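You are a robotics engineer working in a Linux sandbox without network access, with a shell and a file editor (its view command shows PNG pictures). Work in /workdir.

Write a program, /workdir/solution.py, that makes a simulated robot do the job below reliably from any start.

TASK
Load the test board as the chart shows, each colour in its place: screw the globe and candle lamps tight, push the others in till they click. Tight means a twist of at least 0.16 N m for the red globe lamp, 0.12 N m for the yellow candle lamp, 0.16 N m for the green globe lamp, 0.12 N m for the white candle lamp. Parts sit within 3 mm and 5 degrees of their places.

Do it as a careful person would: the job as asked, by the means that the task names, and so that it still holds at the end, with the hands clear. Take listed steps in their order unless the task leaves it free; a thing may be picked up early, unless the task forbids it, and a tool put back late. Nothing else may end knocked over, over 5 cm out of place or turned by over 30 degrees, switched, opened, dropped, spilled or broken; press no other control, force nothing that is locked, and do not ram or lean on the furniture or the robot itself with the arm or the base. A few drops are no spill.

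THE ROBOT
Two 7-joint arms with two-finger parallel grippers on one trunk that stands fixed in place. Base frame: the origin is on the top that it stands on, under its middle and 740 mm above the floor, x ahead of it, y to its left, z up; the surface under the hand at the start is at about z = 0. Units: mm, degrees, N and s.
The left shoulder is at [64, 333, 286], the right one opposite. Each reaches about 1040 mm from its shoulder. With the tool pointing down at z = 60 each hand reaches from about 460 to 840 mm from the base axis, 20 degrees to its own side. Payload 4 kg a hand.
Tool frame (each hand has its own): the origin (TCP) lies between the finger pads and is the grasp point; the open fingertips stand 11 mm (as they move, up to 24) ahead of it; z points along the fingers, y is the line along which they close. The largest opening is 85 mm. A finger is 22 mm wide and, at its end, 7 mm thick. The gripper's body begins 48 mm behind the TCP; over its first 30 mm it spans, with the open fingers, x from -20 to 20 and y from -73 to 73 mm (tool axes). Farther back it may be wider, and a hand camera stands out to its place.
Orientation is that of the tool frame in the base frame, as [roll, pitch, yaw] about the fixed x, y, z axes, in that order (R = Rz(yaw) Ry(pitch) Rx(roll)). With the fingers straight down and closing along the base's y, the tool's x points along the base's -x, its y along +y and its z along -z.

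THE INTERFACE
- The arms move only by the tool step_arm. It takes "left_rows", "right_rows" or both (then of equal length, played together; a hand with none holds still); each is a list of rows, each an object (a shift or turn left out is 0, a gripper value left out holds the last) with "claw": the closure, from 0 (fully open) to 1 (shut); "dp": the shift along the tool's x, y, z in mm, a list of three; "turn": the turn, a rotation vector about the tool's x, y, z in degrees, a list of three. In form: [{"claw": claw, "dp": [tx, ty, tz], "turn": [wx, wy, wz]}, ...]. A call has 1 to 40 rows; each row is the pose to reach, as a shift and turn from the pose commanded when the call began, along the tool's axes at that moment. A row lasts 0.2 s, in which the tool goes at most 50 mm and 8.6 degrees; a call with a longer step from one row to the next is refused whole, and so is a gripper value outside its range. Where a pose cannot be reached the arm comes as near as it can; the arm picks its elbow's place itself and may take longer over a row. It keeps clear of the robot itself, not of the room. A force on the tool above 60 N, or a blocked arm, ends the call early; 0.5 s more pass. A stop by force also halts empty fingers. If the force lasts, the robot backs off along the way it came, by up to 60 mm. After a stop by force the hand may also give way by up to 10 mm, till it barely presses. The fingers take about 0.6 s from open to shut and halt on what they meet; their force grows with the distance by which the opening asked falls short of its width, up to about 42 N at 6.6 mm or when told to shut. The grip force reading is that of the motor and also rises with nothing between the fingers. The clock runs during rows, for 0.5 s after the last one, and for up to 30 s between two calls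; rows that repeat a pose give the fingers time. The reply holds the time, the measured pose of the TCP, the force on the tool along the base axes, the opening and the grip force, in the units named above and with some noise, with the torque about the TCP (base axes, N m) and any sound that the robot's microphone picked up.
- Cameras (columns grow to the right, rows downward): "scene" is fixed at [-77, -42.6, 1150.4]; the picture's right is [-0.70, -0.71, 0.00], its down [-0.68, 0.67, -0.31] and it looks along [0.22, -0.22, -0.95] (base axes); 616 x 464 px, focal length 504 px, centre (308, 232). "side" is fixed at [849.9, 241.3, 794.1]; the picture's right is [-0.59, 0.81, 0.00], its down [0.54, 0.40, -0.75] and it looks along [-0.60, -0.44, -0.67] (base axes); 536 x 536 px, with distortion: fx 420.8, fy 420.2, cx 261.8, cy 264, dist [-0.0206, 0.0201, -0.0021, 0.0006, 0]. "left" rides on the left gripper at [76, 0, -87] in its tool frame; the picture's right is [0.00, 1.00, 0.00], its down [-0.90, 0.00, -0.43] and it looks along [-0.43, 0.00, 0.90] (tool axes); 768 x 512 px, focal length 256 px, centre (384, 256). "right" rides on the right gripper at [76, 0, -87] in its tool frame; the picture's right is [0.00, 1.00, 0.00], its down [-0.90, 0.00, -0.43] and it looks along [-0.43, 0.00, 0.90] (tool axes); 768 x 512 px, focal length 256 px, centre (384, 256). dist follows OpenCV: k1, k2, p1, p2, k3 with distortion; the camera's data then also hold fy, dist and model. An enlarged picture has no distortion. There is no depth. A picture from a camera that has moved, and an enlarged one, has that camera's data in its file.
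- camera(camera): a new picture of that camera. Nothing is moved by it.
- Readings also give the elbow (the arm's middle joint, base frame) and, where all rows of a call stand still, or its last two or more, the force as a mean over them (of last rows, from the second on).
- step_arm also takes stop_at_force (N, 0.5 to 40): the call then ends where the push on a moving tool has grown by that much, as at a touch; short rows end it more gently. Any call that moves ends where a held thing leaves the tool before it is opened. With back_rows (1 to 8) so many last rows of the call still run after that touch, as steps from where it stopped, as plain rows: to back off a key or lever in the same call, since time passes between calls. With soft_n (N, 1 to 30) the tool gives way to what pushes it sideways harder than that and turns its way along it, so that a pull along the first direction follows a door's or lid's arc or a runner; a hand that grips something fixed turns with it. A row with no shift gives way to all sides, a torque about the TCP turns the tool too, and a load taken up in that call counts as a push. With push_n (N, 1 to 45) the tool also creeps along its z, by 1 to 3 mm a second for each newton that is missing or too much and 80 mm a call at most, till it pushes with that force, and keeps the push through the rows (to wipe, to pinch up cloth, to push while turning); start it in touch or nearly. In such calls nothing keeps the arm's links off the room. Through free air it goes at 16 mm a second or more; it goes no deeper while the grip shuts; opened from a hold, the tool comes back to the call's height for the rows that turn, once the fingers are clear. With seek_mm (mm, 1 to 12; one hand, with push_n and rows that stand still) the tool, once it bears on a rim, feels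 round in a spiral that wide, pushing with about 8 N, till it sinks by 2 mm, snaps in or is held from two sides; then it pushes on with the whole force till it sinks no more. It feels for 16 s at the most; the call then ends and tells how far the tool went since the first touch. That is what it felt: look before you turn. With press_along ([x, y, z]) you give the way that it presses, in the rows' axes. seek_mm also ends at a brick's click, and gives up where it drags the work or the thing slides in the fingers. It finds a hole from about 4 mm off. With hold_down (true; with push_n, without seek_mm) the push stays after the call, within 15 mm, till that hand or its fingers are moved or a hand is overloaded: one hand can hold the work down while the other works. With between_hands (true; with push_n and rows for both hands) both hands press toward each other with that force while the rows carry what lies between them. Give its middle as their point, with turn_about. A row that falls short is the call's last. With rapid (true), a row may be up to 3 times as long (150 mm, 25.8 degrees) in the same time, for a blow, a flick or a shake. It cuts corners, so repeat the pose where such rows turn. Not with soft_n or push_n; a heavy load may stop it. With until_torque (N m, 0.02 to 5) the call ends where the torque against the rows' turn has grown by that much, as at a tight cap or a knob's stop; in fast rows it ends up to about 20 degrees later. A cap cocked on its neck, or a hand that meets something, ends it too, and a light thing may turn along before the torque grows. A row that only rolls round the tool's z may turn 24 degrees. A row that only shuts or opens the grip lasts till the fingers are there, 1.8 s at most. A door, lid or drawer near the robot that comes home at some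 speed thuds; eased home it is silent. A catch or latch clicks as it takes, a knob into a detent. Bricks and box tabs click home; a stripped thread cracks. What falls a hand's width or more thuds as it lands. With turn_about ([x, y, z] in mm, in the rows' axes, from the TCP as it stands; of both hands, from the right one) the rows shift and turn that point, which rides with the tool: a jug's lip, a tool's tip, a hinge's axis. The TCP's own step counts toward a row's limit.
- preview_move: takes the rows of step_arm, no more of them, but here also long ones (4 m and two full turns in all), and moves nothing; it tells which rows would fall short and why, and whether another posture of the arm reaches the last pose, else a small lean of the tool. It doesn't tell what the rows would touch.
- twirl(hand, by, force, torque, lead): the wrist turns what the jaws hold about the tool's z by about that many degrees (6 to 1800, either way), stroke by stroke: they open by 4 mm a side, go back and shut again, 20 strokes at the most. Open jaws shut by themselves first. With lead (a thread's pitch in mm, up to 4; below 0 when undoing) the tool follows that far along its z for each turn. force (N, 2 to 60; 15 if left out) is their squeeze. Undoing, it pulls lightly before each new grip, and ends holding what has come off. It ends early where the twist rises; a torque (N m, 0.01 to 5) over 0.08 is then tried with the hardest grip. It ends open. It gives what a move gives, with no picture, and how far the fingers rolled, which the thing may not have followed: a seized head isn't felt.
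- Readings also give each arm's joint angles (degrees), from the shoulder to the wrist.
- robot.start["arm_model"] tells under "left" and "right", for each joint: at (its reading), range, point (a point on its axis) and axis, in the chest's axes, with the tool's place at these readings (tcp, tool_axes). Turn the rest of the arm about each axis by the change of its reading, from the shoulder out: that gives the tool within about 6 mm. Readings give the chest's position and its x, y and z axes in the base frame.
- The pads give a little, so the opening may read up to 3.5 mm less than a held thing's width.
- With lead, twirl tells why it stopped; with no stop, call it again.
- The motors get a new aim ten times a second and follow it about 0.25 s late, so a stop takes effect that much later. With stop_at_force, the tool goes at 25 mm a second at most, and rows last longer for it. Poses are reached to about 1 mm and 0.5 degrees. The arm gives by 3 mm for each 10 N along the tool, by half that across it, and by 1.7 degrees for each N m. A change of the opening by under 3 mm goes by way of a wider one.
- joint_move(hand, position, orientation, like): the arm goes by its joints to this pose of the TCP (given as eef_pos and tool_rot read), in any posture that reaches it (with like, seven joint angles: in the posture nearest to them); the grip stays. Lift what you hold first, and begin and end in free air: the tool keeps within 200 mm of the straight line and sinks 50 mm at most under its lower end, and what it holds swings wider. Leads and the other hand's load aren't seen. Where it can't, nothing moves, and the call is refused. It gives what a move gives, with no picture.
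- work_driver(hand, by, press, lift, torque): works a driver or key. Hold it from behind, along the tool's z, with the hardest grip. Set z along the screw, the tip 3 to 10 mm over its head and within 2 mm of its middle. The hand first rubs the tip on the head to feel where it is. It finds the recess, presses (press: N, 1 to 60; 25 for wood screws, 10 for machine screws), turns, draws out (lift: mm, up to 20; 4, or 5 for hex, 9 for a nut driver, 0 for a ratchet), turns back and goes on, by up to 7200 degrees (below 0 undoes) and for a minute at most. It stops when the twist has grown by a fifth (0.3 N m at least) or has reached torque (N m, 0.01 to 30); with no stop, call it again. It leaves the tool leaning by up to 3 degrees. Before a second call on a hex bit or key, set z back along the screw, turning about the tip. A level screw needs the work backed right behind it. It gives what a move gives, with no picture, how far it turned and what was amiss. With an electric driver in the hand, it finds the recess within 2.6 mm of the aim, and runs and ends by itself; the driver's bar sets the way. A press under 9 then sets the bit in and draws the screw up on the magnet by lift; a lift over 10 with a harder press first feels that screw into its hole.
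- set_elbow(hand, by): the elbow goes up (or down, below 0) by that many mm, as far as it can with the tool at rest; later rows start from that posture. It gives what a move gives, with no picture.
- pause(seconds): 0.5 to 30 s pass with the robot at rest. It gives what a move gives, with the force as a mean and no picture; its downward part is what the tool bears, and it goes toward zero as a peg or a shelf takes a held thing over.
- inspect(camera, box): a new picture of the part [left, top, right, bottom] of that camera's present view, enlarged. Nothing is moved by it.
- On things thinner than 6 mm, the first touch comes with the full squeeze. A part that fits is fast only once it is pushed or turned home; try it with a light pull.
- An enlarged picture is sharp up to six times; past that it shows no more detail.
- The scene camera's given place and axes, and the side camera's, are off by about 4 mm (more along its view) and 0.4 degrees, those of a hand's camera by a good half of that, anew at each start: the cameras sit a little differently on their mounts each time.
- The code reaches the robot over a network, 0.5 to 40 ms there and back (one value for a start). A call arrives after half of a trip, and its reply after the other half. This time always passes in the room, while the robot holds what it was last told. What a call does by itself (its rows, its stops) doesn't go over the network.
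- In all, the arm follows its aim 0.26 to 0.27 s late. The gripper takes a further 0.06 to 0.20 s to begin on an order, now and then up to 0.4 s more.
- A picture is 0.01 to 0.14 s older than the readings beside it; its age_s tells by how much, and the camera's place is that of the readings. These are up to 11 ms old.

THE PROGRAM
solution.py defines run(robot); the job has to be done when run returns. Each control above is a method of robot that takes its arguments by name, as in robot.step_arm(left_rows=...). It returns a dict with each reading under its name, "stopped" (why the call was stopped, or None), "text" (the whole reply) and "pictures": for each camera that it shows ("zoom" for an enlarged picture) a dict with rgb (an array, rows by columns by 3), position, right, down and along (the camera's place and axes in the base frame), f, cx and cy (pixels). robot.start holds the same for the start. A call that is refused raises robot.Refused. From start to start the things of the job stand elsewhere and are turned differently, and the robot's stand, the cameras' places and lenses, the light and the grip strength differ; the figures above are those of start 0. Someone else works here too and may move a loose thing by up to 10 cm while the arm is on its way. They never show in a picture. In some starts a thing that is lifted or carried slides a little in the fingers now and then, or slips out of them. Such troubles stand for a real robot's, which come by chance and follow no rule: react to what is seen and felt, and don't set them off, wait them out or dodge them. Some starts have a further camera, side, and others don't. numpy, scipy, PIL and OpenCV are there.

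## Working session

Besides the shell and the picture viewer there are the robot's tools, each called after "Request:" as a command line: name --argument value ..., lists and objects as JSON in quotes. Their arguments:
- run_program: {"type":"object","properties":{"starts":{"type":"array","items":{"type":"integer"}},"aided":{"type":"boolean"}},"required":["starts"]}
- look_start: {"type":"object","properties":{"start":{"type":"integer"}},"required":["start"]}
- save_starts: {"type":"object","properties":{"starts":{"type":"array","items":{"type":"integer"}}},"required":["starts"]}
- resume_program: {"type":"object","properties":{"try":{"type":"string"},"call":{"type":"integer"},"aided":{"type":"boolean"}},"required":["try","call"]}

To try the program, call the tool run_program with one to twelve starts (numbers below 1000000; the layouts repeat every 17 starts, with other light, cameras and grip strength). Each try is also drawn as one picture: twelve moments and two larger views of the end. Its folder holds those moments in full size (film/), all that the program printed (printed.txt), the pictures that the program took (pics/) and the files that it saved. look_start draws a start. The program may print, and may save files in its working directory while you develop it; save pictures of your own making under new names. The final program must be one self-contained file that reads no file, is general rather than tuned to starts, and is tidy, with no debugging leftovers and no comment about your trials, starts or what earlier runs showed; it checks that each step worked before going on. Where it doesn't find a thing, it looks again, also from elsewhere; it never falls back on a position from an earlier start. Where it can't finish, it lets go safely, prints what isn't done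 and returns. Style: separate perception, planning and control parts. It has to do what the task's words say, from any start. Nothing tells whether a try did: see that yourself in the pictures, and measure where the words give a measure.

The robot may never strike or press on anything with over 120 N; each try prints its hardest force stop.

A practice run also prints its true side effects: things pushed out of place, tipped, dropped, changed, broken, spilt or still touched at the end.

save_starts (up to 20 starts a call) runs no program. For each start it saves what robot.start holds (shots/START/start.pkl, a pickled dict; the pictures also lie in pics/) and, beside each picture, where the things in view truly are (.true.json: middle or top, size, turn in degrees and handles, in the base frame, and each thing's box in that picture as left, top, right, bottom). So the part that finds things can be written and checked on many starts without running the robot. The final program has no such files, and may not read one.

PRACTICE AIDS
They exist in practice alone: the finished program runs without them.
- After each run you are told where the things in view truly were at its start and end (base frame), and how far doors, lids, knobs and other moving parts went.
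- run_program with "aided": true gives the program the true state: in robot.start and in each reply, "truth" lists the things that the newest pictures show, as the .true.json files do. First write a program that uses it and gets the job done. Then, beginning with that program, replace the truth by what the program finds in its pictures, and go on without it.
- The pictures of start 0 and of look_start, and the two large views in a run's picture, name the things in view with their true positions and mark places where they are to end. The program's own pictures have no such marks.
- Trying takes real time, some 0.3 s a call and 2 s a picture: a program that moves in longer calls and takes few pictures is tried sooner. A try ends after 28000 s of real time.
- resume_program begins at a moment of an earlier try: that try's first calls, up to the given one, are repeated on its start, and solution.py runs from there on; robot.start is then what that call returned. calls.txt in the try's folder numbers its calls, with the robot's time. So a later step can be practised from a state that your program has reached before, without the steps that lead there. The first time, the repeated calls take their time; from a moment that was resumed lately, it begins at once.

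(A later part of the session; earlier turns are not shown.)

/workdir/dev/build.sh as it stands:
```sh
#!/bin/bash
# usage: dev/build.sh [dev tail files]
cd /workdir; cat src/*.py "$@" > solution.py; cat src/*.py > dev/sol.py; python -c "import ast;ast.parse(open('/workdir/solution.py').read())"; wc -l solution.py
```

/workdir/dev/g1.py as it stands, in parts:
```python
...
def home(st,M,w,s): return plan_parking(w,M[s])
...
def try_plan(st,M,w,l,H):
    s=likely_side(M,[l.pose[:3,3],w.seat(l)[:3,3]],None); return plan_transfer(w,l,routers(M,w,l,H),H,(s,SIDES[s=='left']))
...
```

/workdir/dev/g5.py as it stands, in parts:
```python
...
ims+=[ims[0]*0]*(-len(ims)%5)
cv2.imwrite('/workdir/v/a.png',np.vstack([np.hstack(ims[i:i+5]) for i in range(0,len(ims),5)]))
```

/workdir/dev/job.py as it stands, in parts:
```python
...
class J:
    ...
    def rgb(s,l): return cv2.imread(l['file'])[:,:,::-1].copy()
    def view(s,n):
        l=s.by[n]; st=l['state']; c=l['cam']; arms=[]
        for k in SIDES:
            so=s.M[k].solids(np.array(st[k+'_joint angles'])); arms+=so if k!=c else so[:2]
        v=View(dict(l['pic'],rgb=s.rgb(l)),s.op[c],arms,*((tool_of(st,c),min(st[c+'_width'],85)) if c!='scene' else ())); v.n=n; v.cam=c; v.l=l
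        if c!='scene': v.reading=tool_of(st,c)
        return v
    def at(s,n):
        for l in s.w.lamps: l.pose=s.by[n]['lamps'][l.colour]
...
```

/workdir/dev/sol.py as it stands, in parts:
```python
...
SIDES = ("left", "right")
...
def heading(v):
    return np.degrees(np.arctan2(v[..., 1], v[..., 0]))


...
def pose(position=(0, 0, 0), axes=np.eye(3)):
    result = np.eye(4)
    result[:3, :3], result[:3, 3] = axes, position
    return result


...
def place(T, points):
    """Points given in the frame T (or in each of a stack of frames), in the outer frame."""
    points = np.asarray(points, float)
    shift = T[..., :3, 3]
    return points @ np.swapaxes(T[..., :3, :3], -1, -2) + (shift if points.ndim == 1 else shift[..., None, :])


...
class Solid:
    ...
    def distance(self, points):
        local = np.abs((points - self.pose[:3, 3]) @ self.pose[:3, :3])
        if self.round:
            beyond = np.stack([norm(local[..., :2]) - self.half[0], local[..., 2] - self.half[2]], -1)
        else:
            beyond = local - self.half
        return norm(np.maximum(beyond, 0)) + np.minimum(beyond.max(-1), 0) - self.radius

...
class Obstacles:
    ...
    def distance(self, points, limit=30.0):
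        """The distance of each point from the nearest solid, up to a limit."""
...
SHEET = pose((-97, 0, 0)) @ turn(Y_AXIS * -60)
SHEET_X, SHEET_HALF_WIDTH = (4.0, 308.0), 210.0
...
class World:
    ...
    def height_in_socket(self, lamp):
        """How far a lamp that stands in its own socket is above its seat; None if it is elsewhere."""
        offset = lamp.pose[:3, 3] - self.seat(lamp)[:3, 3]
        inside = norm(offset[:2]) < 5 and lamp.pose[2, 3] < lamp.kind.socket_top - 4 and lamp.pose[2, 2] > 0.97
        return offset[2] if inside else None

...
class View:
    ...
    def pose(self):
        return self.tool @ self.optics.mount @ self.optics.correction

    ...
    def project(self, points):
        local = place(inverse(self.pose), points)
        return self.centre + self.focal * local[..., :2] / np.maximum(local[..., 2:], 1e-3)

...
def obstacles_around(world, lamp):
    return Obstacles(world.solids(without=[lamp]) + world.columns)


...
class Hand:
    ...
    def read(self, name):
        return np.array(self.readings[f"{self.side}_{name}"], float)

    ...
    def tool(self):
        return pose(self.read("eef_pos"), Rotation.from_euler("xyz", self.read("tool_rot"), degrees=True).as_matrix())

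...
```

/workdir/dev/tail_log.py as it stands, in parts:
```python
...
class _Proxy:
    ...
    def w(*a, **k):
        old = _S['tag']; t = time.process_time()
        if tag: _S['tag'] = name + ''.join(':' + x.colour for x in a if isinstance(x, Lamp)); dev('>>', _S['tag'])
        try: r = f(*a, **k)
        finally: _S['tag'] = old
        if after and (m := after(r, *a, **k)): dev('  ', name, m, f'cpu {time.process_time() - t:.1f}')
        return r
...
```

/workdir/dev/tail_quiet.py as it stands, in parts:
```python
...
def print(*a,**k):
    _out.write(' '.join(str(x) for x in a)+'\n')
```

```bash
cd /workdir; cat src/41_arm.py src/42_route.py src/60_control.py
```

```text
class ArmModel:
    """The kinematics of one arm. It predicts the postures that the arm takes along a path."""

    def __init__(self, start, side):
        model = start["arm_model"][side]
        chest = pose(start["chest position"], np.transpose(start["chest axes"]))
        self.zero, self.limits = np.array(model["at"]), np.array(model["range"])
        self.points = place(chest, model["point"])
        self.axes = unit(np.array(model["axis"]) @ chest[:3, :3].T)
        self.tool = chest @ pose(model["tcp"], np.transpose(model["tool_axes"]))
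        self.foot = self.points[0] * (1, 1, 0)
        self.shoulder = self.foot + UP * self.points[1, 2]
        self.upper, self.fore, self.last = norm(np.diff([*self.points[1::2], self.tool[:3, 3]], axis=0))
        self.column = cylinder(48, (0, self.shoulder[2]), *self.foot[:2])
        self.own_space = cylinder(100, (self.shoulder[2] - 60, 700), *self.foot[:2])     # where its upper arm is

    def forward(self, joints):
        """The tool's pose, and a point on each joint's axis with its direction."""
        turns = Rotation.from_rotvec(self.axes * np.radians(joints - self.zero)[:, None]).as_matrix()
        points, axes, R, shift = np.empty((7, 3)), np.empty((7, 3)), np.eye(3), np.zeros(3)
        for i in range(7):
            points[i], axes[i] = R @ self.points[i] + shift, R @ self.axes[i]
            R = R @ turns[i]
            shift = points[i] - R @ self.points[i]
        return pose(shift, R) @ self.tool, points, axes

    def follow(self, joints, path):
        """Joint angles at the end of a path and (shoulder, elbow, wrist) along it, or None if it fails."""
        joints, bones = np.array(joints, float), []
        low, high = self.limits.T + np.array([[2.0], [-2.0]])
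        low, high = np.minimum(low, joints), np.maximum(high, joints)
        tool, points, axes = self.forward(joints)
        for goal in path:
            before = joints
            for attempt in range(5):
                error = np.r_[(goal[:3, 3] - tool[:3, 3]) / 1000,
                              cv2.Rodrigues(goal[:3, :3] @ tool[:3, :3].T)[0].ravel()]
                if norm(error[:3]) < 0.001 and norm(error[3:]) < 0.005:
                    break
                free = np.ones(7)
                free[[0, 2, 4]] = ((joints > low) & (joints < high))[[0, 2, 4]] | (attempt == 0)
                J = np.r_[np.cross(axes, tool[:3, 3] - points).T / 1000, axes.T] * free
                step = np.degrees(J.T @ np.linalg.solve(J @ J.T + 1e-6 * np.eye(6), error))
                joints = joints + step
                joints[[0, 2, 4]] = np.clip(joints, low, high)[[0, 2, 4]]
                tool, points, axes = self.forward(joints)
            else:
                return None
            if (joints < low).any() or (joints > high).any() or np.abs(joints - before).max() > 45:
                return None
            bones.append(points[1::2])
        return joints, np.array(bones)

    def strain(self, tools):
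        """How near tool poses take the arm to its limits with the elbow up: 0 is easy, from 1 on it fails."""
        along = tools[..., :3, 2]
        reach = tools[..., :3, 3] - self.last * along - self.shoulder
        length, line = norm(reach), unit(reach)
        part = (self.upper ** 2 - self.fore ** 2 + length ** 2) / (2 * length)
        height = np.sqrt(np.maximum(self.upper ** 2 - part ** 2, 0))
        elbow = line * part[..., None] + unit(UP - line * line[..., 2:]) * height[..., None]
        bend = angle_between(reach - elbow, along)
        return np.max([(290 - length) / 38, (length - 670) / 55, (bend - 95) / 20, (22 - bend) / 30,
                       (np.abs(self.roll(tools)) - 110) / 62, 0 * length], axis=0)

    def roll(self, tools):
        """The tool's roll from the easiest one, in which its camera faces away from the arm's foot."""
        along, camera = tools[..., :3, 2], tools[..., :3, 0]
        level = camera - (along - UP) * (camera[..., 2] / (along[..., 2] - 1))[..., None]
        return wrap(heading(tools[..., :3, 3] - self.last * along - self.foot) - heading(level))

    def upright(self, position, roll=0.0):
        """The tool pose at a position with the fingers straight down."""
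        return pose(position) @ turn(UP * (heading(position - self.foot) - roll)) @ turn(X_AXIS * 180)

    def posture(self, tool):
        """Joint angles with the elbow up for an easy tool pose."""
        ahead = np.array([0, 10, 0, 90, 0, 80, 0.0])
        return self.follow(ahead, sweep(self.forward(ahead)[0], tool, pivot=self.foot))[0]

    def viewpoints(self):
        """Easy tool poses above the bench from which to look."""
        places = [self.foot + place(turn(UP * bearing), (radius, 0, height)) for bearing in range(-100, 101, 10)
                  for radius in range(260, 680, 45) for height in LOOK_HEIGHTS]
        tools = np.array([self.upright(position, roll) for position in places for roll in range(-120, 121, 30)])
        return tools[(self.strain(tools) < 0.5) & (tools[:, 0, 3] > 60)]

    def elbow_drop(self, joints):
        """How far the elbow is swung from its highest place, in degrees."""
        shoulder, elbow, wrist = self.forward(joints)[1][1::2]
        line = unit(wrist - shoulder)
        return angle_between(np.cross(line, elbow - shoulder), np.cross(line, UP))

    def solids(self, joints):
        """The arm above its column, with the hand."""
        tool, points, _ = self.forward(joints)
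        chain = [*points[1::2], place(tool, (0, 0, -95))]
        return ([rod(a, b, r) for a, b, r in zip(chain, chain[1:], (58, 52, 46))]
                + [box((-22, 22), (-75, 75), (-100, 24)).moved(tool), box((0, 96), (-47, 47), (-180, -76)).moved(tool)])


def sweep(a, b, extra_turns=0, pivot=None, shift=ROW_SHIFT, angle=ROW_TURN):
    """Tool poses from a (left out) to b: straight, or on an arc round a pivot."""
    lean = swing(a[:3, 2], b[:3, 2])
    twist = turn_vector(inverse(turn(lean) @ a) @ b)[2] + 360 * extra_turns
    if pivot is None:
        def position(s):
            return a[:3, 3] + s * (b[:3, 3] - a[:3, 3])
    else:
        p, q = a[:3, 3] - pivot, b[:3, 3] - pivot

        def position(s):
            radius, height, bearing = np.dot((1 - s, s), [(norm(v[:2]), v[2], heading(v)) for v in (p, q)])
            return pivot + place(turn(UP * bearing), (radius, 0, height))
    speed = 8 * norm(np.diff([position(s) for s in np.linspace(0, 1, 9)], axis=0)).max()
    count = int(np.ceil(max(speed / shift, np.hypot(norm(lean), twist) / angle, 1)))
    return [pose(position(s), (turn(lean * s) @ a @ turn(UP * twist * s))[:3, :3])
            for s in np.arange(1, count + 1) / count]


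@dataclass(eq=False)
class ArmState:
    tool: np.ndarray
    joints: np.ndarray
    opening: float


class Router:
    """Finds paths that an arm can follow clear of the things, of the robot's post and of the other arm.
    approves(path) is a second opinion on a path that starts from the arm's present state."""

    def __init__(self, world, model, other_arm, without=(), socket=None, approves=lambda path: True):
        self.model, self.approves = model, approves
        things = world.solids(without, socket) + world.surroundings()
        robot = list(other_arm) + world.columns
        self.for_links = Obstacles(things + [solid for solid in robot if solid is not model.column])
        self.for_hand = Obstacles(things + [solid.grown(ROBOT_MARGIN) for solid in robot] + [model.own_space])

    def with_solids(self, solids):
        router = copy.copy(self)
        router.for_hand = Obstacles(self.for_hand.solids + solids)
        return router

    def clearance(self, tools, opening, load=None, limit=15.0):
        """The least distance from any obstacle of the hand, with the points of its load, at these poses."""
        points = hand_points(round(opening))
        if load is not None:
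            points = np.vstack([points, load])
        return self.for_hand.distance(place(np.asarray(tools), points), limit).min()

    def follow(self, joints, path):
        """The joint angles at the end of a path, or None if the arm can't follow it with its links clear."""
        result = self.model.follow(joints, path)
        if result is None:
            return None
        joints, bones = result
        shares = np.linspace(0, 1, 9)[:, None, None, None]
        links = bones[:, :2] + shares * (bones[:, 1:] - bones[:, :2])
        return joints if self.for_links.distance(links, 75.0).min() > 70 else None

    def routes(self, state, goal, load=None, margins=(12.0, 5.0)):
        """Yields paths that go up or down to some level, cross there and go on to a goal, as (poses, last joint
        angles). Between two high poses they may cross directly."""
        start = state.tool
        low, high = sorted((start[2, 3], goal[2, 3]))
        high = min(high, SURVEY_HEIGHT)
        levels = [high + rise for rise in (0, 25, 50, 80, 120, 170, 230, 300) if high + rise < 450]
        levels += list(spaced(low, high, 70)[-2::-1]) if high > low + 50 else []
        corners = [(start, goal)] * int(low > LOOK_HEIGHTS[0] - 10)
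        corners += [(raised(start, z - start[2, 3]), raised(goal, z - goal[2, 3])) for z in levels]
        for margin, (a, b) in itertools.product(margins, corners):
            if self.clearance([a, b], state.opening, load) < margin:
                continue
            for turns, pivot in itertools.product(self.turn_choices(a, b), (None, self.model.foot)):
                crossing = sweep(a, b, turns, pivot)
                if self.model.strain(np.array(crossing)).max() > 1.3:
                    continue
                if self.clearance(sweep(a, b, turns, pivot, 20, 12), state.opening, load) < margin:
                    continue
                path = sweep(start, a) + [a] if abs(a[2, 3] - start[2, 3]) > 1 else []
                path += crossing + ([b] + sweep(b, goal) if abs(b[2, 3] - goal[2, 3]) > 1 else [])
                joints = self.follow(state.joints, path)
                if joints is not None:
                    yield path, joints

    def route(self, state, goal, load=None):
        return next(self.routes(state, goal, load), None)

    def way_to(self, state, goal, load=None):
        """A path from the arm's present state to a goal, an approved one if possible; or None."""
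        routes = itertools.islice(self.routes(state, goal, load, (12.0, 5.0, 2.0)), 6)
        paths, others = itertools.tee(path for path, _ in routes)
        return next(filter(self.approves, paths), None) or next(others, None)

    @staticmethod
    def turn_choices(a, b):
        """The short way round, then the long way round."""
        twist = turn_vector(inverse(turn(swing(a[:3, 2], b[:3, 2])) @ a) @ b)[2]
        return 0, -1 if twist > 0 else 1

    def first_reachable(self, state, goals, count=12):
        """The path to the first of some goals that is clear and has a route, or None."""
        clear = (goal for goal in goals if self.clearance([goal], state.opening, limit=25.0) > 20)
        routes = (self.route(state, goal) for goal in itertools.islice(clear, count))
        return next((route[0] for route in routes if route and self.approves(route[0])), None)

    def effort(self, state, tools):
        """About how many seconds it takes to get to each of some tool poses."""
        shift = tools[:, :3, 3] - state.tool[:3, 3]
        roll = np.abs(self.model.roll(tools) - self.model.roll(state.tool))
        return np.maximum(norm(shift[:, :2]) / 200, roll / 40) + np.abs(shift[:, 2]) / 200


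# ======================================================================================
# Control
# ======================================================================================

TOUCH_FORCE, PRESS_FORCE = 4.0, 14.0
SCREWING_SQUEEZE = 3.6      # mm; with this grip the pads slip on a lamp before it is overtightened


class Setback(Exception):
    """A step did not work as planned."""


class Hand:
    """Moves one arm and keeps its newest readings."""

    def __init__(self, robot, side, readings):
        self.robot, self.side, self.readings = robot, side, readings
        self.model = ArmModel(robot.start, side)
        self.sounds = ""        # all that was heard since it was last cleared
        self.stuck = False      # whether its posture kept it from following a path

    def call(self, name, **arguments):
        try:
            reply = getattr(self.robot, name)(**arguments)
        except self.robot.Refused as refusal:
            raise Setback(f"a call was refused ({refusal})") from refusal
        self.readings.update(reply)
        self.sounds += str(reply.get("heard", ""))
        return reply

    def read(self, name):
        return np.array(self.readings[f"{self.side}_{name}"], float)

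    @property
    def tool(self):
        return pose(self.read("eef_pos"), Rotation.from_euler("xyz", self.read("tool_rot"), degrees=True).as_matrix())

    @property
    def opening(self):
        return float(np.clip(self.read("width"), 0, FULL_OPENING))

    @property
    def state(self):
        return ArmState(self.tool, self.read("joint angles"), self.opening)

    @property
    def solids(self):
        return self.model.solids(self.read("joint angles"))

    @property
    def cramped(self):
        """Whether the arm is stuck, has its shoulder joints wound far against each other, or its wrist flipped."""
        joints = self.read("joint angles")
        return self.stuck or abs(joints[2]) > 75 or joints[5] < 0

    def rows(self, path, opening=None):
        steps = inverse(self.tool) @ np.array(path)
        rows = [{"dp": T[:3, 3].tolist(), "turn": v.tolist()} for T, v in zip(steps, unwound(map(turn_vector, steps)))]
        if opening is not None:
            rows[0]["claw"] = float(np.clip(1 - opening / FULL_OPENING, 0, 1))
        return rows

    def play(self, rows, **options):
        """Runs rows; returns why they were stopped, or None."""
        return self.call("step_arm", **{f"{self.side}_rows": rows}, **options)["stopped"]

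    def approves(self, path):
        """Asks the robot whether the arm would get along a path, as far as that stays short of a full turn."""
        rows = self.rows(path[::-(len(path) // 40 + 1)][::-1])
        rows = list(itertools.takewhile(lambda row: norm(row["turn"]) < 320, rows))
        try:
            return "every row is in reach" in self.call("preview_move", **{f"{self.side}_rows": rows})["text"]
        except Setback:
            return True

    def travel(self, path, opening=None):
        """Follows a path through free air."""
        while path:
            turned = np.cumsum([0] + [norm(turn_vector(inverse(a) @ b)) for a, b in zip(path, path[1:30])])
            count = int((turned < 160).sum())
            stop = self.play(self.rows(sweep(self.tool, path[0], shift=49, angle=8.5) + path[1:count], opening))
            if stop:
                raise Setback(f"a move was stopped ({stop})")
            if not self.is_at(path[count - 1], 12.0):
                self.stuck = True
                raise Setback("the arm fell short of a pose")
            path, opening = path[count:], None

    def is_at(self, goal, within):
        """Whether the tool is within so many mm and degrees of a pose."""
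        error = inverse(self.tool) @ goal
        return max(norm(error[:3, 3]), norm(turn_vector(error))) < within

    def rise(self, height=LOOK_HEIGHTS[0]):
        """Takes the fingers straight up until they are above all lamps, or as far as the arm can go."""
        path = plan_rise(self.model, self.state, height)
        if path and (stop := self.play(self.rows(path))):
            raise Setback(f"a move was stopped ({stop})")

    def swing_to(self, state):
        """Moves the arm by its joints to a state high above the bench; returns whether it found a way."""
        angles = Rotation.from_matrix(state.tool[:3, :3]).as_euler("xyz", degrees=True)
        with contextlib.suppress(Setback):
            self.call("joint_move", hand=self.side, position=state.tool[:3, 3].tolist(), orientation=angles.tolist(),
                      like=state.joints.tolist())
            self.stuck = False
            return True
        return False

    def move_to(self, goal, step=25.0):
        self.travel(sweep(self.tool, goal, shift=step))

    def settle(self, goal, within=0.6, tries=3):
        """Corrects the tool's pose until it is close to a goal."""
        for _ in range(tries):
            if not self.is_at(goal, within):
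                self.move_to(goal)

    def feel_to(self, goal, force=TOUCH_FORCE, step=4.0):
        """Moves slowly to a goal, or until it touches something; returns how many mm before the goal that was."""
        shift = max(step, norm(goal[:3, 3] - self.tool[:3, 3]) / 38)
        stop = self.play(self.rows(sweep(self.tool, goal, shift=shift)), stop_at_force=force)
        return norm(goal[:3, 3] - self.tool[:3, 3]) if stop else 0.0

    def press_down(self, force, **options):
        self.play([{}] * 4, push_n=force, press_along=(-self.tool[2, :3]).tolist(), **options)

    def set_opening(self, opening):
        self.play(self.rows([self.tool], opening))

    def holds(self, width):
        return -5.0 < self.opening - width < 3.0

    def roll_by(self, angle, lead=0.0, **options):
        """Rolls the tool about its own z, going ahead by a lead for each turn; returns why it was stopped, or None."""
        angles = np.linspace(0, angle, int(abs(angle) / 15) + 2)[1:]
        return self.play([{"dp": [0, 0, lead * a / 360], "turn": [0, 0, a]} for a in angles], **options)

    def twist_further(self, angle):
        """Turns the tool on a little and returns the torque with which it then twists what it holds."""
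        self.play([{"turn": [0, 0, angle]}] * 4)
        return -self.read("torque") @ self.tool[:3, 2]

    def tighten(self, angle, lead, torque):
        """Turns what is held by up to an angle, in small steps once it gets snug; returns whether a torque was reached."""
        end, snug = self.model.roll(self.tool) + angle, False
        for _ in range(16):
            left = end - self.model.roll(self.tool)
            if left < 4:
                break
            if not snug:
                snug = self.roll_by(left, lead, until_torque=0.1) is not None
            elif (twist := self.twist_further(3.5)) >= torque:
                return True
            else:
                snug = twist > 0.07
        return False

    def lift_elbow(self):
        if self.model.elbow_drop(self.read("joint angles")) > 35:
            self.call("set_elbow", hand=self.side, by=300)


class Eyes:
    """Takes pictures and makes views of them."""

    def __init__(self, robot, hands):
        self.robot, self.hands = robot, hands
        self.optics = {side: Optics(HAND_CAMERA) for side in SIDES}
        self.optics["scene"] = Optics(camera_pose(robot.start["pictures"]["scene"]))

    def view(self, camera, picture):
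        arms = [solid for side, hand in self.hands.items() for solid in hand.solids[:2 if side == camera else None]]
        carrier = (self.hands[camera].tool, self.hands[camera].opening) if camera in SIDES else ()
        return View(picture, self.optics[camera], arms, *carrier)

    def wide(self, camera):
        return self.view(camera, self.robot.camera(camera=camera)["pictures"][camera])

    def zoom(self, side, points, margin=12.0):
        """An enlarged view of some points, with a margin in mm around them."""
        frame = zoom_frame(self.hands[side].tool, points, margin)
        return self.view(side, self.robot.inspect(camera=side, box=frame)["pictures"]["zoom"])

    def balance(self, views):
        """Sets the colours of each camera from its wide views."""
        for optics in self.optics.values():
            optics.balance([view.rgb for view in views if view.optics is optics])
        for view in views:
            view.forget_labels()
```

```bash
cd /workdir; cp -r runs/024_start107 runs/024_start118 data/; grep -n "black" runs/021_start107/dev.txt | head -20 | cut -c1-200; grep -n -B1 -A1 "plan_transfer" runs/021_start107/dev.txt | head -12 | cut -c1-200; cat dev/g4.py; cat dev/tail_log.py | head -90
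```

```text
"Monte Carlo of co-worker moves: plans only. args layout:seed"
from g1 import *
import copy
def rest(l,rng,xy):
    k=l.kind; tilt,roll={GLOBE:[(78,0)],CANDLE:[(96,0)],TUBE:[(93,90),(93,90),(93,270),(92,0)],CAPSULE:[(90,rng.uniform(0,180))],SPOT:[(57,90),(64,0),(180,0)]}[k][rng.integers({TUBE:4,SPOT:3}.get(k,1))]
    T=turn(UP*rng.uniform(0,360))@turn(Y_AXIS*tilt)@turn(UP*roll)@pose(-UP*k.length/2); T=raised(T,-place(T,k.corners)[:,2].min())
    return pose((*xy,0))@T
def finish(st,M,w,H,C,target,log):
    while not target.done and (l:=next_lamp(C)):
        if target.tries>=MOST_TRIES or (l is not target and not target.blocked and target.tries<MANY_TRIES): l=target
        if l.tries>=MOST_TRIES: break
        tr=try_plan(st,M,w,l,H); log.append(l.colour[:3]+':'+(f'{tr.side[0]}{tr.grip.lean:.0f}' if tr else 'X'))
        if not tr: l.tries+=4; l.blocked=True; continue
        C.active=tr.side
        for k in w.lamps: k.blocked=False
        if tr.into_socket: l.pose=w.seat(l); l.done=True
        else:
            l.tries+=1; T=tr.target; log[-1]+='>'
            if l.kind is SPOT and abs(T[2,2])<.1:
                T=turn(np.cross(T[:3,2],UP)*33,place(T,l.kind.heart))@T; T=raised(T,-place(T,l.kind.corners)[:,2].min())
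            if l.kind is CAPSULE and T[2,2]>.99:
                T=T@turn(X_AXIS*90)@turn(UP*np.random.uniform(-20,20)); T=raised(T,-place(T,l.kind.corners)[:,2].min()); log[-1]+='^'
            l.pose=T
if __name__=='__main__':
  for a in sys.argv[1:]:
    n,seed=a.split(':'); st,M,w=layout(n); H={s:home(st,M,w,s) for s in SIDES}; rng=np.random.default_rng(int(n)+100*int(seed)); t=time.time(); o=[]
    class C: world=w; models=M; active=None
    for l in w.lamps:
        if l.pose is None: l.done=True
    while l:=next_lamp(C):
        save=[(k.pose,k.done,k.tries,k.blocked) for k in w.lamps]; ob=obstacles_around(w,l); c=place(l.pose,l.kind.heart)[:2]
        for _ in range(300):
            b=rng.uniform(0,6.3); T=rest(l,rng,c+rng.uniform(40,120)*np.array([np.cos(b),np.sin(b)]))
            if ob.distance(place(T,l.kind.skin)).min()>1: break
        l.pose=T; log=[]; state=[(k.pose,k.done) for k in w.lamps]; finish(st,M,w,H,C,l,log)
        if not l.done: pickle.dump((n,l.colour,state),open(f'/workdir/v/fail_{n}_{seed}_{l.colour}.pkl','wb'))
        if not l.done or 'X' in ''.join(log): o.append(('ok ' if l.done else 'FAIL ')+f'{l.colour}{place(T,l.kind.heart)[:2]}t{angle_between(T[:3,2],UP):.0f} '+' '.join(log[:6]))
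        for k,s in zip(w.lamps,save): k.pose,k.done,k.tries,k.blocked=s
        l.pose=w.seat(l); l.done=True
    print(a,f'by{w.board[1,3]:.0f} {time.time()-t:.0f}s',' || '.join(o),flush=True)


# ---- development logging (not part of the final program) ----
import pickle, time, traceback
np.set_printoptions(precision=1, suppress=True, linewidth=200)
_out = open('dev.txt', 'w', buffering=1); _print = print; _S = dict(n=0, t=0, truth={}, tag='', log=[], cell=None)
def dev(*a): _out.write(f"[{_S['n']} {_S['t']:.0f}s] " + ' '.join(str(x) for x in a) + '\n')
def print(*a): dev('PRINT', *a); _print(*a)
class _Proxy:
    def __init__(s, r): s.r = r; s.start = r.start; s.Refused = r.Refused; s.last = dict(r.start); s.truth(r.start)
    def truth(s, o):
        for t in o.get('truth', []):
            if t['name'].endswith('lamp'): _S['truth'][t['name'].split()[0]] = dict(t, n=_S['n'])
    def __getattr__(s, name):
        def f(**k):
            if _S['t'] > 2800: raise RuntimeError('dev time limit')
            try: o = getattr(s.r, name)(**k)
            except s.r.Refused as e: dev('REFUSED', name, e); raise
            _S['n'] += 1; _S['t'] = o.get('t', _S['t']); s.last.update(o); s.truth(o)
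            if name == 'preview_move':
                if 'every row is in reach' not in o['text']: dev('    PREVIEW', list(k)[0][0], len(list(k.values())[0]), o['text'][:260].replace('\n', ' | '))
                return o
            odd = {a: str(b)[:200] for a, b in o.items() if not a.startswith(('left_', 'right_', 'chest', 'truth', 'pictures', 'text', 'stopped')) and a not in ('t', 'taken') and 'allow a turn' not in a and 'times; it has' not in a}
            opts = {a: (np.round(b, 2) if not isinstance(b, str) else b) for a, b in k.items() if not a.endswith('rows')}
            side = 'left' if 'left_rows' in k else 'right' if 'right_rows' in k else None
            if side and (opts or odd or o['stopped'] or 'claw' in k[side + '_rows'][0]):
                dev('   ', side[0], len(k[side + '_rows']), opts, 'p', o[side + '_eef_pos'], 'w', o[side + '_width'], 'F', o[side + '_contact_force'], 'Tz', o[side + '_torque'][2], (o['stopped'] or '')[11:80], {a[:24]: b for a, b in odd.items()} or '')
            elif odd: dev('   ', name, odd)
            if o.get('pictures') and name in ('camera', 'inspect'):
                key, p = list(o['pictures'].items())[0]; c = _S['cell']
                _S['log'].append(dict(n=_S['n'], key=key, cam=k['camera'], box=k.get('box'), tag=_S['tag'], pic={a: b for a, b in p.items() if a != 'rgb'},
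                    state={a: b for a, b in s.last.items() if a not in ('pictures', 'arm_model', 'text')}, lamps={l.colour: l.pose for l in c.world.lamps},
                    held=_S.get('loader') and _S['loader'].load and (_S['loader'].load.lamp.colour, _S['loader'].load.held, _S['loader'].load.hold.width)))
            return o
        return f
def _err(lamp, T):
    t = _S['truth'].get(lamp.colour)
    if T is None: return 'None'
    s = f"tip {T[:3, 3]} tilt {angle_between(T[:3, 2], UP):.1f} yaw {heading(T[:3, 0]):.1f}"
    if t:
        c = lamp.kind.corners; s += f" ERR({_S['n'] - t['n']}) {place(T, (c.min(0) + c.max(0)) / 2) - t['centre']} tilt {t.get('tilt')} dyaw {wrap(heading(T[:3, 0]) - t['yaw'], 180):.1f}"
    return s
def _wrap(owner, name, after=None, tag=False):
    g = owner if isinstance(owner, dict) else None; f = g[name] if g else getattr(owner, name)
    def w(*a, **k):
        old = _S['tag']; t = time.process_time()
        if tag: _S['tag'] = name + ''.join(':' + x.colour for x in a if isinstance(x, Lamp)); dev('>>', _S['tag'])
        try: r = f(*a, **k)
        finally: _S['tag'] = old
        if after and (m := after(r, *a, **k)): dev('  ', name, m, f'cpu {time.process_time() - t:.1f}')
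        return r
    g.__setitem__(name, w) if g else setattr(owner, name, w)
_G = globals()
for _c, _names in ((Scout, 'survey board_views read_chart find_again examine check_board'), (Loader, 'pick carry plug_in start_thread screw_home reach_round confirm set_down recover')):
    for _n in _names.split(): _wrap(_c, _n, tag=True)
_wrap(Cell, '__init__', lambda r, s, robot: _S.update(cell=s)); _wrap(Loader, '__init__', lambda r, s, *a: _S.update(loader=s))
_wrap(_G, 'calibrate', lambda r, w, v: f"{w.board[:2, 3]} {heading(w.board[:3, 0]):.2f} " + ' '.join(f'{k}{o.correction[:3, 3]}{turn_vector(o.correction)}' for k, o in _S['cell'].eyes.optics.items()))
_wrap(LampSearch, 'find', lambda r, s, *a: f"{s.lamp.colour} {r[0]:.2f} {_err(s.lamp, r[1])}")
_wrap(_G, 'measure_lamp', lambda r, w, l, v, *a, **k: f"{l.colour} {len(v)} q {r[0]:.2f} {_err(l, r[1])}")
_wrap(_G, 'measure_held', lambda r, w, l, v, h, *a, **k: f"{l.colour} q {r[0]:.2f} d {r[1][:3, 3] - h[:3, 3]} {turn_vector(r[1] @ inverse(h))} {_err(l, v.tool @ r[1])}")
_wrap(_G, 'find_plug', lambda r, l, *a: f'{l.colour} {r[0]:.1f} {_err(l, r[1])}')
_wrap(Hand, 'swing_to', lambda r, s, *a: f'{s.side} {s.tool[:3, 3]}')
_wrap(_G, 'stands_there', lambda r, w, l, v, *a, **k: f"{l.colour} {r} {_err(l, l.pose)}")
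_wrap(_G, 'presence', lambda r, w, l, v: r != 0 and r < 0.1 and f"{l.colour} {r:.2f} {_err(l, l.pose)}")
_wrap(_G, 'plan_transfer', lambda r, *a, **k: r and f"{r.side} {'socket' if r.into_socket else r.target[:3, 3]} lean {r.grip.lean:.0f} w {r.grip.hold.width} open {r.grip.opening} at {r.grip.tool[:3, 3]} cost {r.cost:.1f}" or 'None')
_wrap(Hand, 'twist_further', lambda r, *a: f'{r:.2f}')
_wrap(Loader, 'enter', lambda r, s, T: f'{r:.1f} off {s.load.pose[:2, 3] - T[:2, 3]}')
_run = run
def run(robot):
    try: _run(_Proxy(robot))
    except Exception: dev(traceback.format_exc()); _print(traceback.format_exc()[-600:])
    finally:
        w = _S['cell'].world; dev('END cpu', round(time.process_time()))
        pickle.dump(dict(log=_S['log'], start={k: v for k, v in robot.start.items() if k != 'pictures'}, world=(w.board, w.chart, w.crate, w.carriers), sockets={l.colour: l.socket for l in w.lamps},
                         optics={k: vars(o) for k, o in _S['cell'].eyes.optics.items()}), open('job.pkl', 'wb'))grep: runs/021_start107/dev.txt: No such file or directory
grep: runs/021_start107/dev.txt: No such file or directory
```

View /workdir/runs/024_start107/pics/000_scene.png

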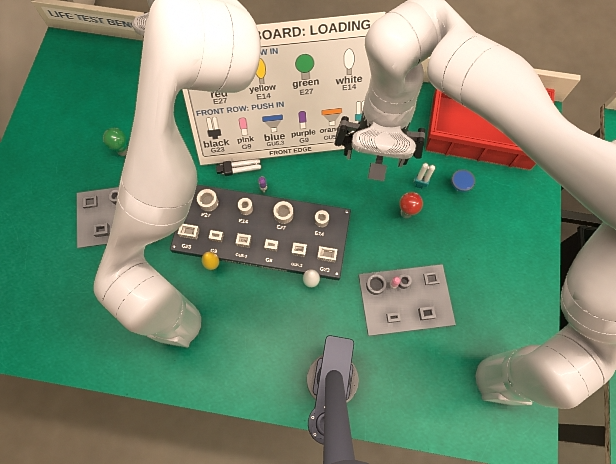

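```bash
cd /workdir; cat > dev/g6.py <<'E'
"replay plan_transfer at a logged moment: run colour n"
from job import *
from g1 import try_plan, home, routers
import collections
j=J(sys.argv[1]); c=sys.argv[2]
C=collections.Counter()
def wrap_(name):
    f=getattr(TransferPlanner,name)
    def g(s,*a):
        r=f(s,*a); ok=r is not None and not (isinstance(r,float) and r==np.inf)
        if s.start is L.pose: C[name[:6],int(ok)]+=1 if name!='reachable' else len(r)
        return r
    setattr(TransferPlanner,name,g)
for n in 'grip_penalty target_penalty approach whole_path reachable'.split(): wrap_(n)
for n in sys.argv[3:]:
    n=min(k for k in j.by if k>=int(n)); j.at(n); w=j.w; L=j.L[c]; M=j.M; H={s:home(None,M,w,s) for s in SIDES}; C.clear(); t=time.time()
    for l in w.lamps: l.done=l.pose is not None and w.height_in_socket(l) is not None
    tr=try_plan(None,M,w,L,H)
    print(n,L.pose[:3,3],L.pose[:3,2]*100,L.pose[:3,0]*100,'gap %.1f'%obstacles_around(w,L).distance(place(L.pose,L.kind.skin),60).min(),tr and (tr.side,round(tr.grip.lean),tr.grip.hold.width,tr.grip.tool[:3,3],tr.into_socket,tr.cost),' '.join(f'{a}{b}={v}' for (a,b),v in C.items()),'%.0fs'%(time.time()-t))
print('chart',w.chart[:3,3],heading(w.chart[:3,0]))
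E
dev/build.sh; cd dev; export OMP_NUM_THREADS=1; python g6.py 024_start107 black 75 108 752; grep -h -i "chart" ../runs/024_start107/*.txt | head -5 | cut -c1-300; cat ../shots/5/*/*scene.true.json ../shots/5/*scene.true.json 2>/dev/null | python -c "
import sys,json
d=json.loads(sys.stdin.read()); d=d if isinstance(d,list) else d.get('things',d)
for t in d:
    if 'chart' in t['name'] or 'black' in t['name']: print(t)"; diff ../bak/src_1215/46_grasps.py ../src/46_grasps.py; diff ../bak/src_1215/10_shapes.py ../src/10_shapes.py
```

```text
2580 solution.py
78 [411. 331.  11.] [ 35. -94.  -5.] [94. 35. -1.] gap 0.4 ('left', 124, 15.6, array([-0., 27., -7.]), False, np.float64(7.121811983528926)) reacha1=22984 grip_p0=356 grip_p1=4 target1=6 target0=2 approa1=2 whole_0=2 whole_1=1 1s
112 [412. 333.  11.] [ 34. -94.  -5.] [94. 34. -2.] gap -0.1 None reacha1=89709 grip_p0=360 1s
755 [412. 333.  11.] [ 34. -94.  -5.] [94. 34. -0.] gap 0.1 None reacha1=94436 grip_p0=360 1s
chart [571. 198.   0.] 16.947080797495577
[60 68s] >> read_chart
{'name': 'black tube lamp', 'centre': [428.0, 284.0, 8.0], 'size': [32.0, 18.0, 101.0], 'yaw': -160.0, 'tilt': 93, 'foot_top_z': [-3.0, 20.0], 'box': [226, 130, 269, 145]}
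{'name': 'loading chart', 'centre': [573.0, 199.0, 133.0], 'size': [420.0, 193.0, 265.0], 'yaw': -73.0, 'tilt': 0, 'foot_top_z': [0.0, 265.0], 'box': [200, 5, 397, 132]}
23a24,33
> def frames_on(hold, T):
>     """Yields (tool frame, rank of its height) for the ways to set the jaws on a hold of a lamp in a pose."""
>     directions = hold.directions or heading(np.cross(T[2, :3], UP)) + np.arange(0, 360, 15)
>     leans = [lean for lean in np.add(LEANS, 180 * face_down(T)) if abs(lean) > 60 or not hold.covers_base]
>     tilts = [turn(X_AXIS * 180) @ turn(Y_AXIS * lean) for lean in leans]
>     tilts = [turn(X_AXIS * 90), turn(X_AXIS * -90)] if hold.lengthwise else tilts
>     for direction, tilt, (rank, height) in itertools.product(directions, tilts, enumerate(hold.heights)):
>         yield flat_pose(0, 0, direction - 90, height) @ tilt, rank
> 
> 
27d36
<     level = heading(np.cross(T[2, :3], UP))
30,33c39,40
<         directions = hold.directions or level + np.arange(0, 360, 15)
<         leans = [lean for lean in LEANS if abs(lean) > 60 or not hold.on_base]
<         for direction, lean, height in itertools.product(directions, leans, hold.heights):
<             frame = pose(UP * height) @ turn(UP * (direction - 90)) @ turn(X_AXIS * 180) @ turn(Y_AXIS * lean)
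---
>         steepest = 0.75 if hold.directions else 0.55 if hold.width > 30 else 0.3     # slope of the line of the jaws
>         for frame, rank in frames_on(hold, T):
35c42
<             if abs(rise[1]) > (0.75 if hold.directions else 0.3) or rise[2] > -0.4:
---
>             if abs(rise[1]) > steepest or rise[2] > -0.4:
37c44
<             cost = hold.cost + 0.2 * hold.heights.index(height) + 4 * abs(rise[1]) + 2 * (1 + rise[2])
---
>             cost = hold.cost + 0.2 * rank + 4 * abs(rise[1]) + 2 * (1 + rise[2])
110c117
<         base = (lean / 40) ** 2 + [[np.inf if into_socket and g.hold.on_base else g.cost] for g in self.grips]
---
>         base = (lean / 40) ** 2 + [[np.inf if into_socket and g.hold.covers_base else g.cost] for g in self.grips]
117c124
<             found += [(costs[g, t], side, g, t) for g, t in np.argwhere(np.maximum(*strains) < 0.95)]
---
>             found += [(costs[g, t], side, g, t) for g, t in np.argwhere((np.maximum(*strains) < 0.95) & (lean < 95))]
45a46
>     lengthwise: bool = False    # whether the jaws close on its two ends
48,50c49,51
<     def on_base(self):
<         """Whether it is on the part that goes into the socket, and so only good for moving the lamp aside."""
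<         return self.heights[0] < 20
---
>     def covers_base(self):
>         """Whether a finger is on the part that goes into the socket: that is only good for moving the lamp aside."""
>         return self.lengthwise or self.heights[0] < 20
140c141,142
<     holds=[Hold(16.4, (41, 46))], socket_top=40.6, socket_half=(9, 13), plug_top=12.0)
---
>     holds=[Hold(16.4, (41, 46)), Hold(58, (29,), cost=2, lengthwise=True)],
>     socket_top=40.6, socket_half=(9, 13), plug_top=12.0)
147c149
<     holds=[Hold(48.3, (43.5,), tuple(range(15, 360, 30)), flat=True)],
---
>     holds=[Hold(48.3, (43.5,), tuple(range(15, 360, 30)), flat=True), Hold(15.6, (12.5,), (0, 180), flat=True, cost=2)],
```

```bash
cd /workdir; ls runs/021_start107; cat runs/021_start107/printed.txt; sed -n 60,110p runs/021_start107/calls.txt | cut -c1-160; ls runs/024_start107/pics | sed -n 41,70p | tr '\n' ' '
```

```text
calls.txt
film.png
printed.txt
solution.py
All lamps are in their sockets.
60 73.1 s inspect
61 103.1 s preview_move
62 104.2 s step_arm
63 104.2 s camera
64 104.4 s inspect
65 105.2 s preview_move
66 109.4 s step_arm
67 109.4 s inspect
68 110.1 s preview_move
69 114.2 s step_arm
70 114.2 s inspect
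71 116.6 s preview_move
72 119.9 s step_arm
73 127.2 s joint_move
74 128.5 s preview_move
75 132.4 s preview_move
76 132.9 s preview_move
77 133.0 s preview_move
78 139.3 s step_arm
79 139.3 s inspect
80 140.9 s step_arm
81 142.8 s step_arm
82 142.8 s inspect
83 144.5 s step_arm
84 145.2 s step_arm
85 145.9 s step_arm
86 147.1 s step_arm
87 148.6 s step_arm
88 148.6 s inspect
89 150.5 s preview_move
90 154.2 s step_arm
91 154.2 s inspect
92 156.7 s step_arm
93 157.4 s step_arm
94 158.2 s step_arm
95 158.9 s step_arm
96 161.2 s step_arm
97 162.2 s step_arm
98 164.1 s step_arm
99 164.5 s preview_move
100 168.2 s step_arm
101 168.2 s camera
102 168.3 s inspect
103 169.0 s preview_move
104 169.1 s preview_move
105 172.4 s step_arm
106 172.4 s inspect
107 173.5 s step_arm
108 176.7 s step_arm
109 176.7 s inspect
110 177.8 s step_arm
067_zoom.json 067_zoom.png 070_zoom.json 070_zoom.png 074_left.json 074_left.png 075_zoom.json 075_zoom.png 079_zoom.json 079_zoom.png 082_zoom.json 082_zoom.png 093_zoom.json 093_zoom.png 096_zoom.json 096_zoom.png 1004_zoom.json 1004_zoom.png 1007_left.json 1007_left.png 1008_zoom.json 1008_zoom.png 1012_zoom.json 1012_zoom.png 1015_zoom.json 1015_zoom.png 1019_zoom.json 1019_zoom.png 1022_zoom.json 1022_zoom.png 
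```

```bash
cd /workdir/dev; export OMP_NUM_THREADS=1; cat > v3.py <<'E'
"montage of logged views with the lamp and the chart drawn: run colour n..."
from job import *
j=J(sys.argv[1]); c=sys.argv[2]; ims=[]
for n in sys.argv[3:]:
    n=min(k for k in j.by if k>=int(n)); v=j.view(n); j.at(n); a=v.rgb.copy(); L=j.L[c]
    k=500/max(a.shape[:2]); a=cv2.resize(a,None,fx=k,fy=k,interpolation=cv2.INTER_AREA)
    P=place(j.w.chart@SHEET,[(SHEET_X[0],y,0) for y in np.linspace(-210,210,85)])
    for q in v.project(P)*k:
        if np.isfinite(q).all() and abs(q).max()<5000: cv2.circle(a,tuple(map(int,q)),1,(255,0,255),-1)
    im=np.zeros((380,500,3),np.uint8); im[:min(380,a.shape[0]),:a.shape[1]]=a[:380]; cv2.putText(im,str(n),(3,14),0,.5,(255,255,0),1); ims.append(im)
ims+=[ims[0]*0]*(-len(ims)%3)
cv2.imwrite('/workdir/v/a.png',np.vstack([np.hstack(ims[i:i+3]) for i in range(0,len(ims),3)])[:,:,::-1])
E
python v3.py 024_start107 black 62 66 69 78 81 105; ls ../runs | grep "start\(5\|22\|39\)$"; grep -h -A1 "measure_lamp black 3" ../runs/013_start22/dev.txt ../runs/015_start39/dev.txt ../runs/009_start5/dev.txt | cut -c1-200; grep -h "plan_transfer" ../runs/015_start39/dev.txt | head -3 | cut -c1-200;  grep -h "plan_transfer" ../runs/013_start22/dev.txt | head -3 | cut -c1-200
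```

```text
008_start5
009_start5
013_start22
015_start39
[236 452s]    measure_lamp black 3 q 0.29 tip [406.4 328.4  18.2] tilt 93.4 yaw -168.3 ERR(0) [-3.9 -2.8  7.2] tilt 93 dyaw -8.3 cpu 0.5
[236 452s]    plan_transfer None cpu 0.9
--
[244 465s]    measure_lamp black 3 q 0.64 tip [411.8 330.1  11.4] tilt 92.6 yaw -159.7 ERR(0) [ 1.3 -1.2  1.2] tilt 93 dyaw 0.3 cpu 0.3
[244 465s]    plan_transfer None cpu 0.7
--
[252 477s]    measure_lamp black 3 q 0.76 tip [411.2 330.6  10.6] tilt 92.8 yaw -159.7 ERR(0) [ 0.7 -0.8  0.2] tilt 93 dyaw 0.3 cpu 0.3
[252 477s]    plan_transfer None cpu 0.7
--
[383 671s]    measure_lamp black 3 q 0.61 tip [410.8 330.6  10.9] tilt 92.8 yaw -159.8 ERR(0) [ 0.1 -0.8  0.4] tilt 93 dyaw 0.2 cpu 0.3
[383 671s]    plan_transfer None cpu 1.1
--
[391 683s]    measure_lamp black 3 q 0.63 tip [411.  330.8  10.3] tilt 92.6 yaw 20.1 ERR(0) [ 0.3 -0.6 -0.1] tilt 93 dyaw 0.1 cpu 0.3
[391 683s]    plan_transfer None cpu 0.9
--
[400 698s]    measure_lamp black 3 q 0.61 tip [411.2 330.6  10.5] tilt 92.7 yaw 20.2 ERR(0) [ 0.5 -0.7  0.1] tilt 93 dyaw 0.2 cpu 0.3
[400 698s]    plan_transfer None cpu 0.8
--
[408 710s]    measure_lamp black 3 q 0.61 tip [410.9 331.   10.3] tilt 92.6 yaw 20.2 ERR(0) [ 0.3 -0.4 -0. ] tilt 93 dyaw 0.2 cpu 0.4
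[408 710s]    plan_transfer None cpu 0.8
--
[416 724s]    measure_lamp black 3 q 0.62 tip [411.1 330.9  10.6] tilt 92.8 yaw 20.3 ERR(0) [ 0.5 -0.4  0.2] tilt 93 dyaw 0.3 cpu 0.5
[416 724s]    plan_transfer None cpu 1.1
--
[424 737s]    measure_lamp black 3 q 0.60 tip [411.2 330.7  10.2] tilt 92.6 yaw 20.3 ERR(0) [ 0.6 -0.6 -0.1] tilt 93 dyaw 0.3 cpu 0.5
[424 737s]    plan_transfer None cpu 1.2
--
[82 125s]    measure_lamp black 3 q 0.64 tip [410.7 330.8  10.8] tilt 92.8 yaw -159.6 ERR(0) [ 0.2 -0.4  0.3] tilt 93 dyaw 0.4 cpu 0.5
[83 125s]     PREVIEW l 28 left hand would fall short: row 12, 13, 14, 15, 16, 23, 24, 25, 26, 27, 28 (row 12: joint 6, 7 at its end (1 is at the shoulder); short by 3.0 mm and 60.0 degrees; another p
--
[442 676s]    measure_lamp black 3 q 0.61 tip [380.4 716.   10.7] tilt 92.9 yaw -129.3 ERR(0) [ 0.4 -0.   0.1] tilt 93 dyaw -0.3 cpu 0.4
[443 676s]    plan_transfer left [450.  624.9   0. ] lean 54 w 32.4 open 54.4 at [  0.  -19.9  38.8] cost 5.2 cpu 15.9
--
[467 724s]    measure_lamp black 3 q 0.69 tip [327.7 681.8  10.8] tilt 92.9 yaw 66.6 ERR(0) [ 0.  -0.2  0.3] tilt 93 dyaw -0.4 cpu 0.4
[468 724s]    plan_transfer left [ 350.  -300.1    0. ] lean 36 w 32.4 open 54.4 at [-0.  17.1 44.7] cost 4.6 cpu 1.7
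--
[538 826s]    measure_lamp black 3 q 0.57 tip [ 349.8 -300.1    0.7] tilt 0.0 yaw -24.0 ERR(0) [-0.2  0.9  0.2] tilt 0 dyaw -1.0 cpu 0.4
[542 830s]     l 1 {} p [351.9, -296.7, 88.2] w 26.1 F [-0.3, -0.4, 0.1] Tz -0.02  
[104 125s]    plan_transfer left [381.4 715.3  11.1] lean 90 w 15.6 open 24.6 at [ -0.  -24.6  -2. ] cost 6.3 cpu 30.8
[130 191s]    plan_transfer left socket lean 0 w 48.5 open 70.5 at [-0.   0.  70.7] cost 0.3 cpu 0.3
[220 327s]    plan_transfer left socket lean 0 w 48.5 open 70.5 at [-0.   0.  70.7] cost 0.3 cpu 0.4
[44 100s]    plan_transfer left socket lean 0 w 48.5 open 70.5 at [-0.   0.  70.7] cost 0.3 cpu 0.2
[89 185s]    plan_transfer left socket lean 0 w 48.5 open 70.5 at [ 0.  -0.  70.7] cost 0.3 cpu 0.2
[135 266s]    plan_transfer left socket lean 0 w 34.5 open 56.5 at [-0.   0.  60.3] cost 0.3 cpu 0.3
```

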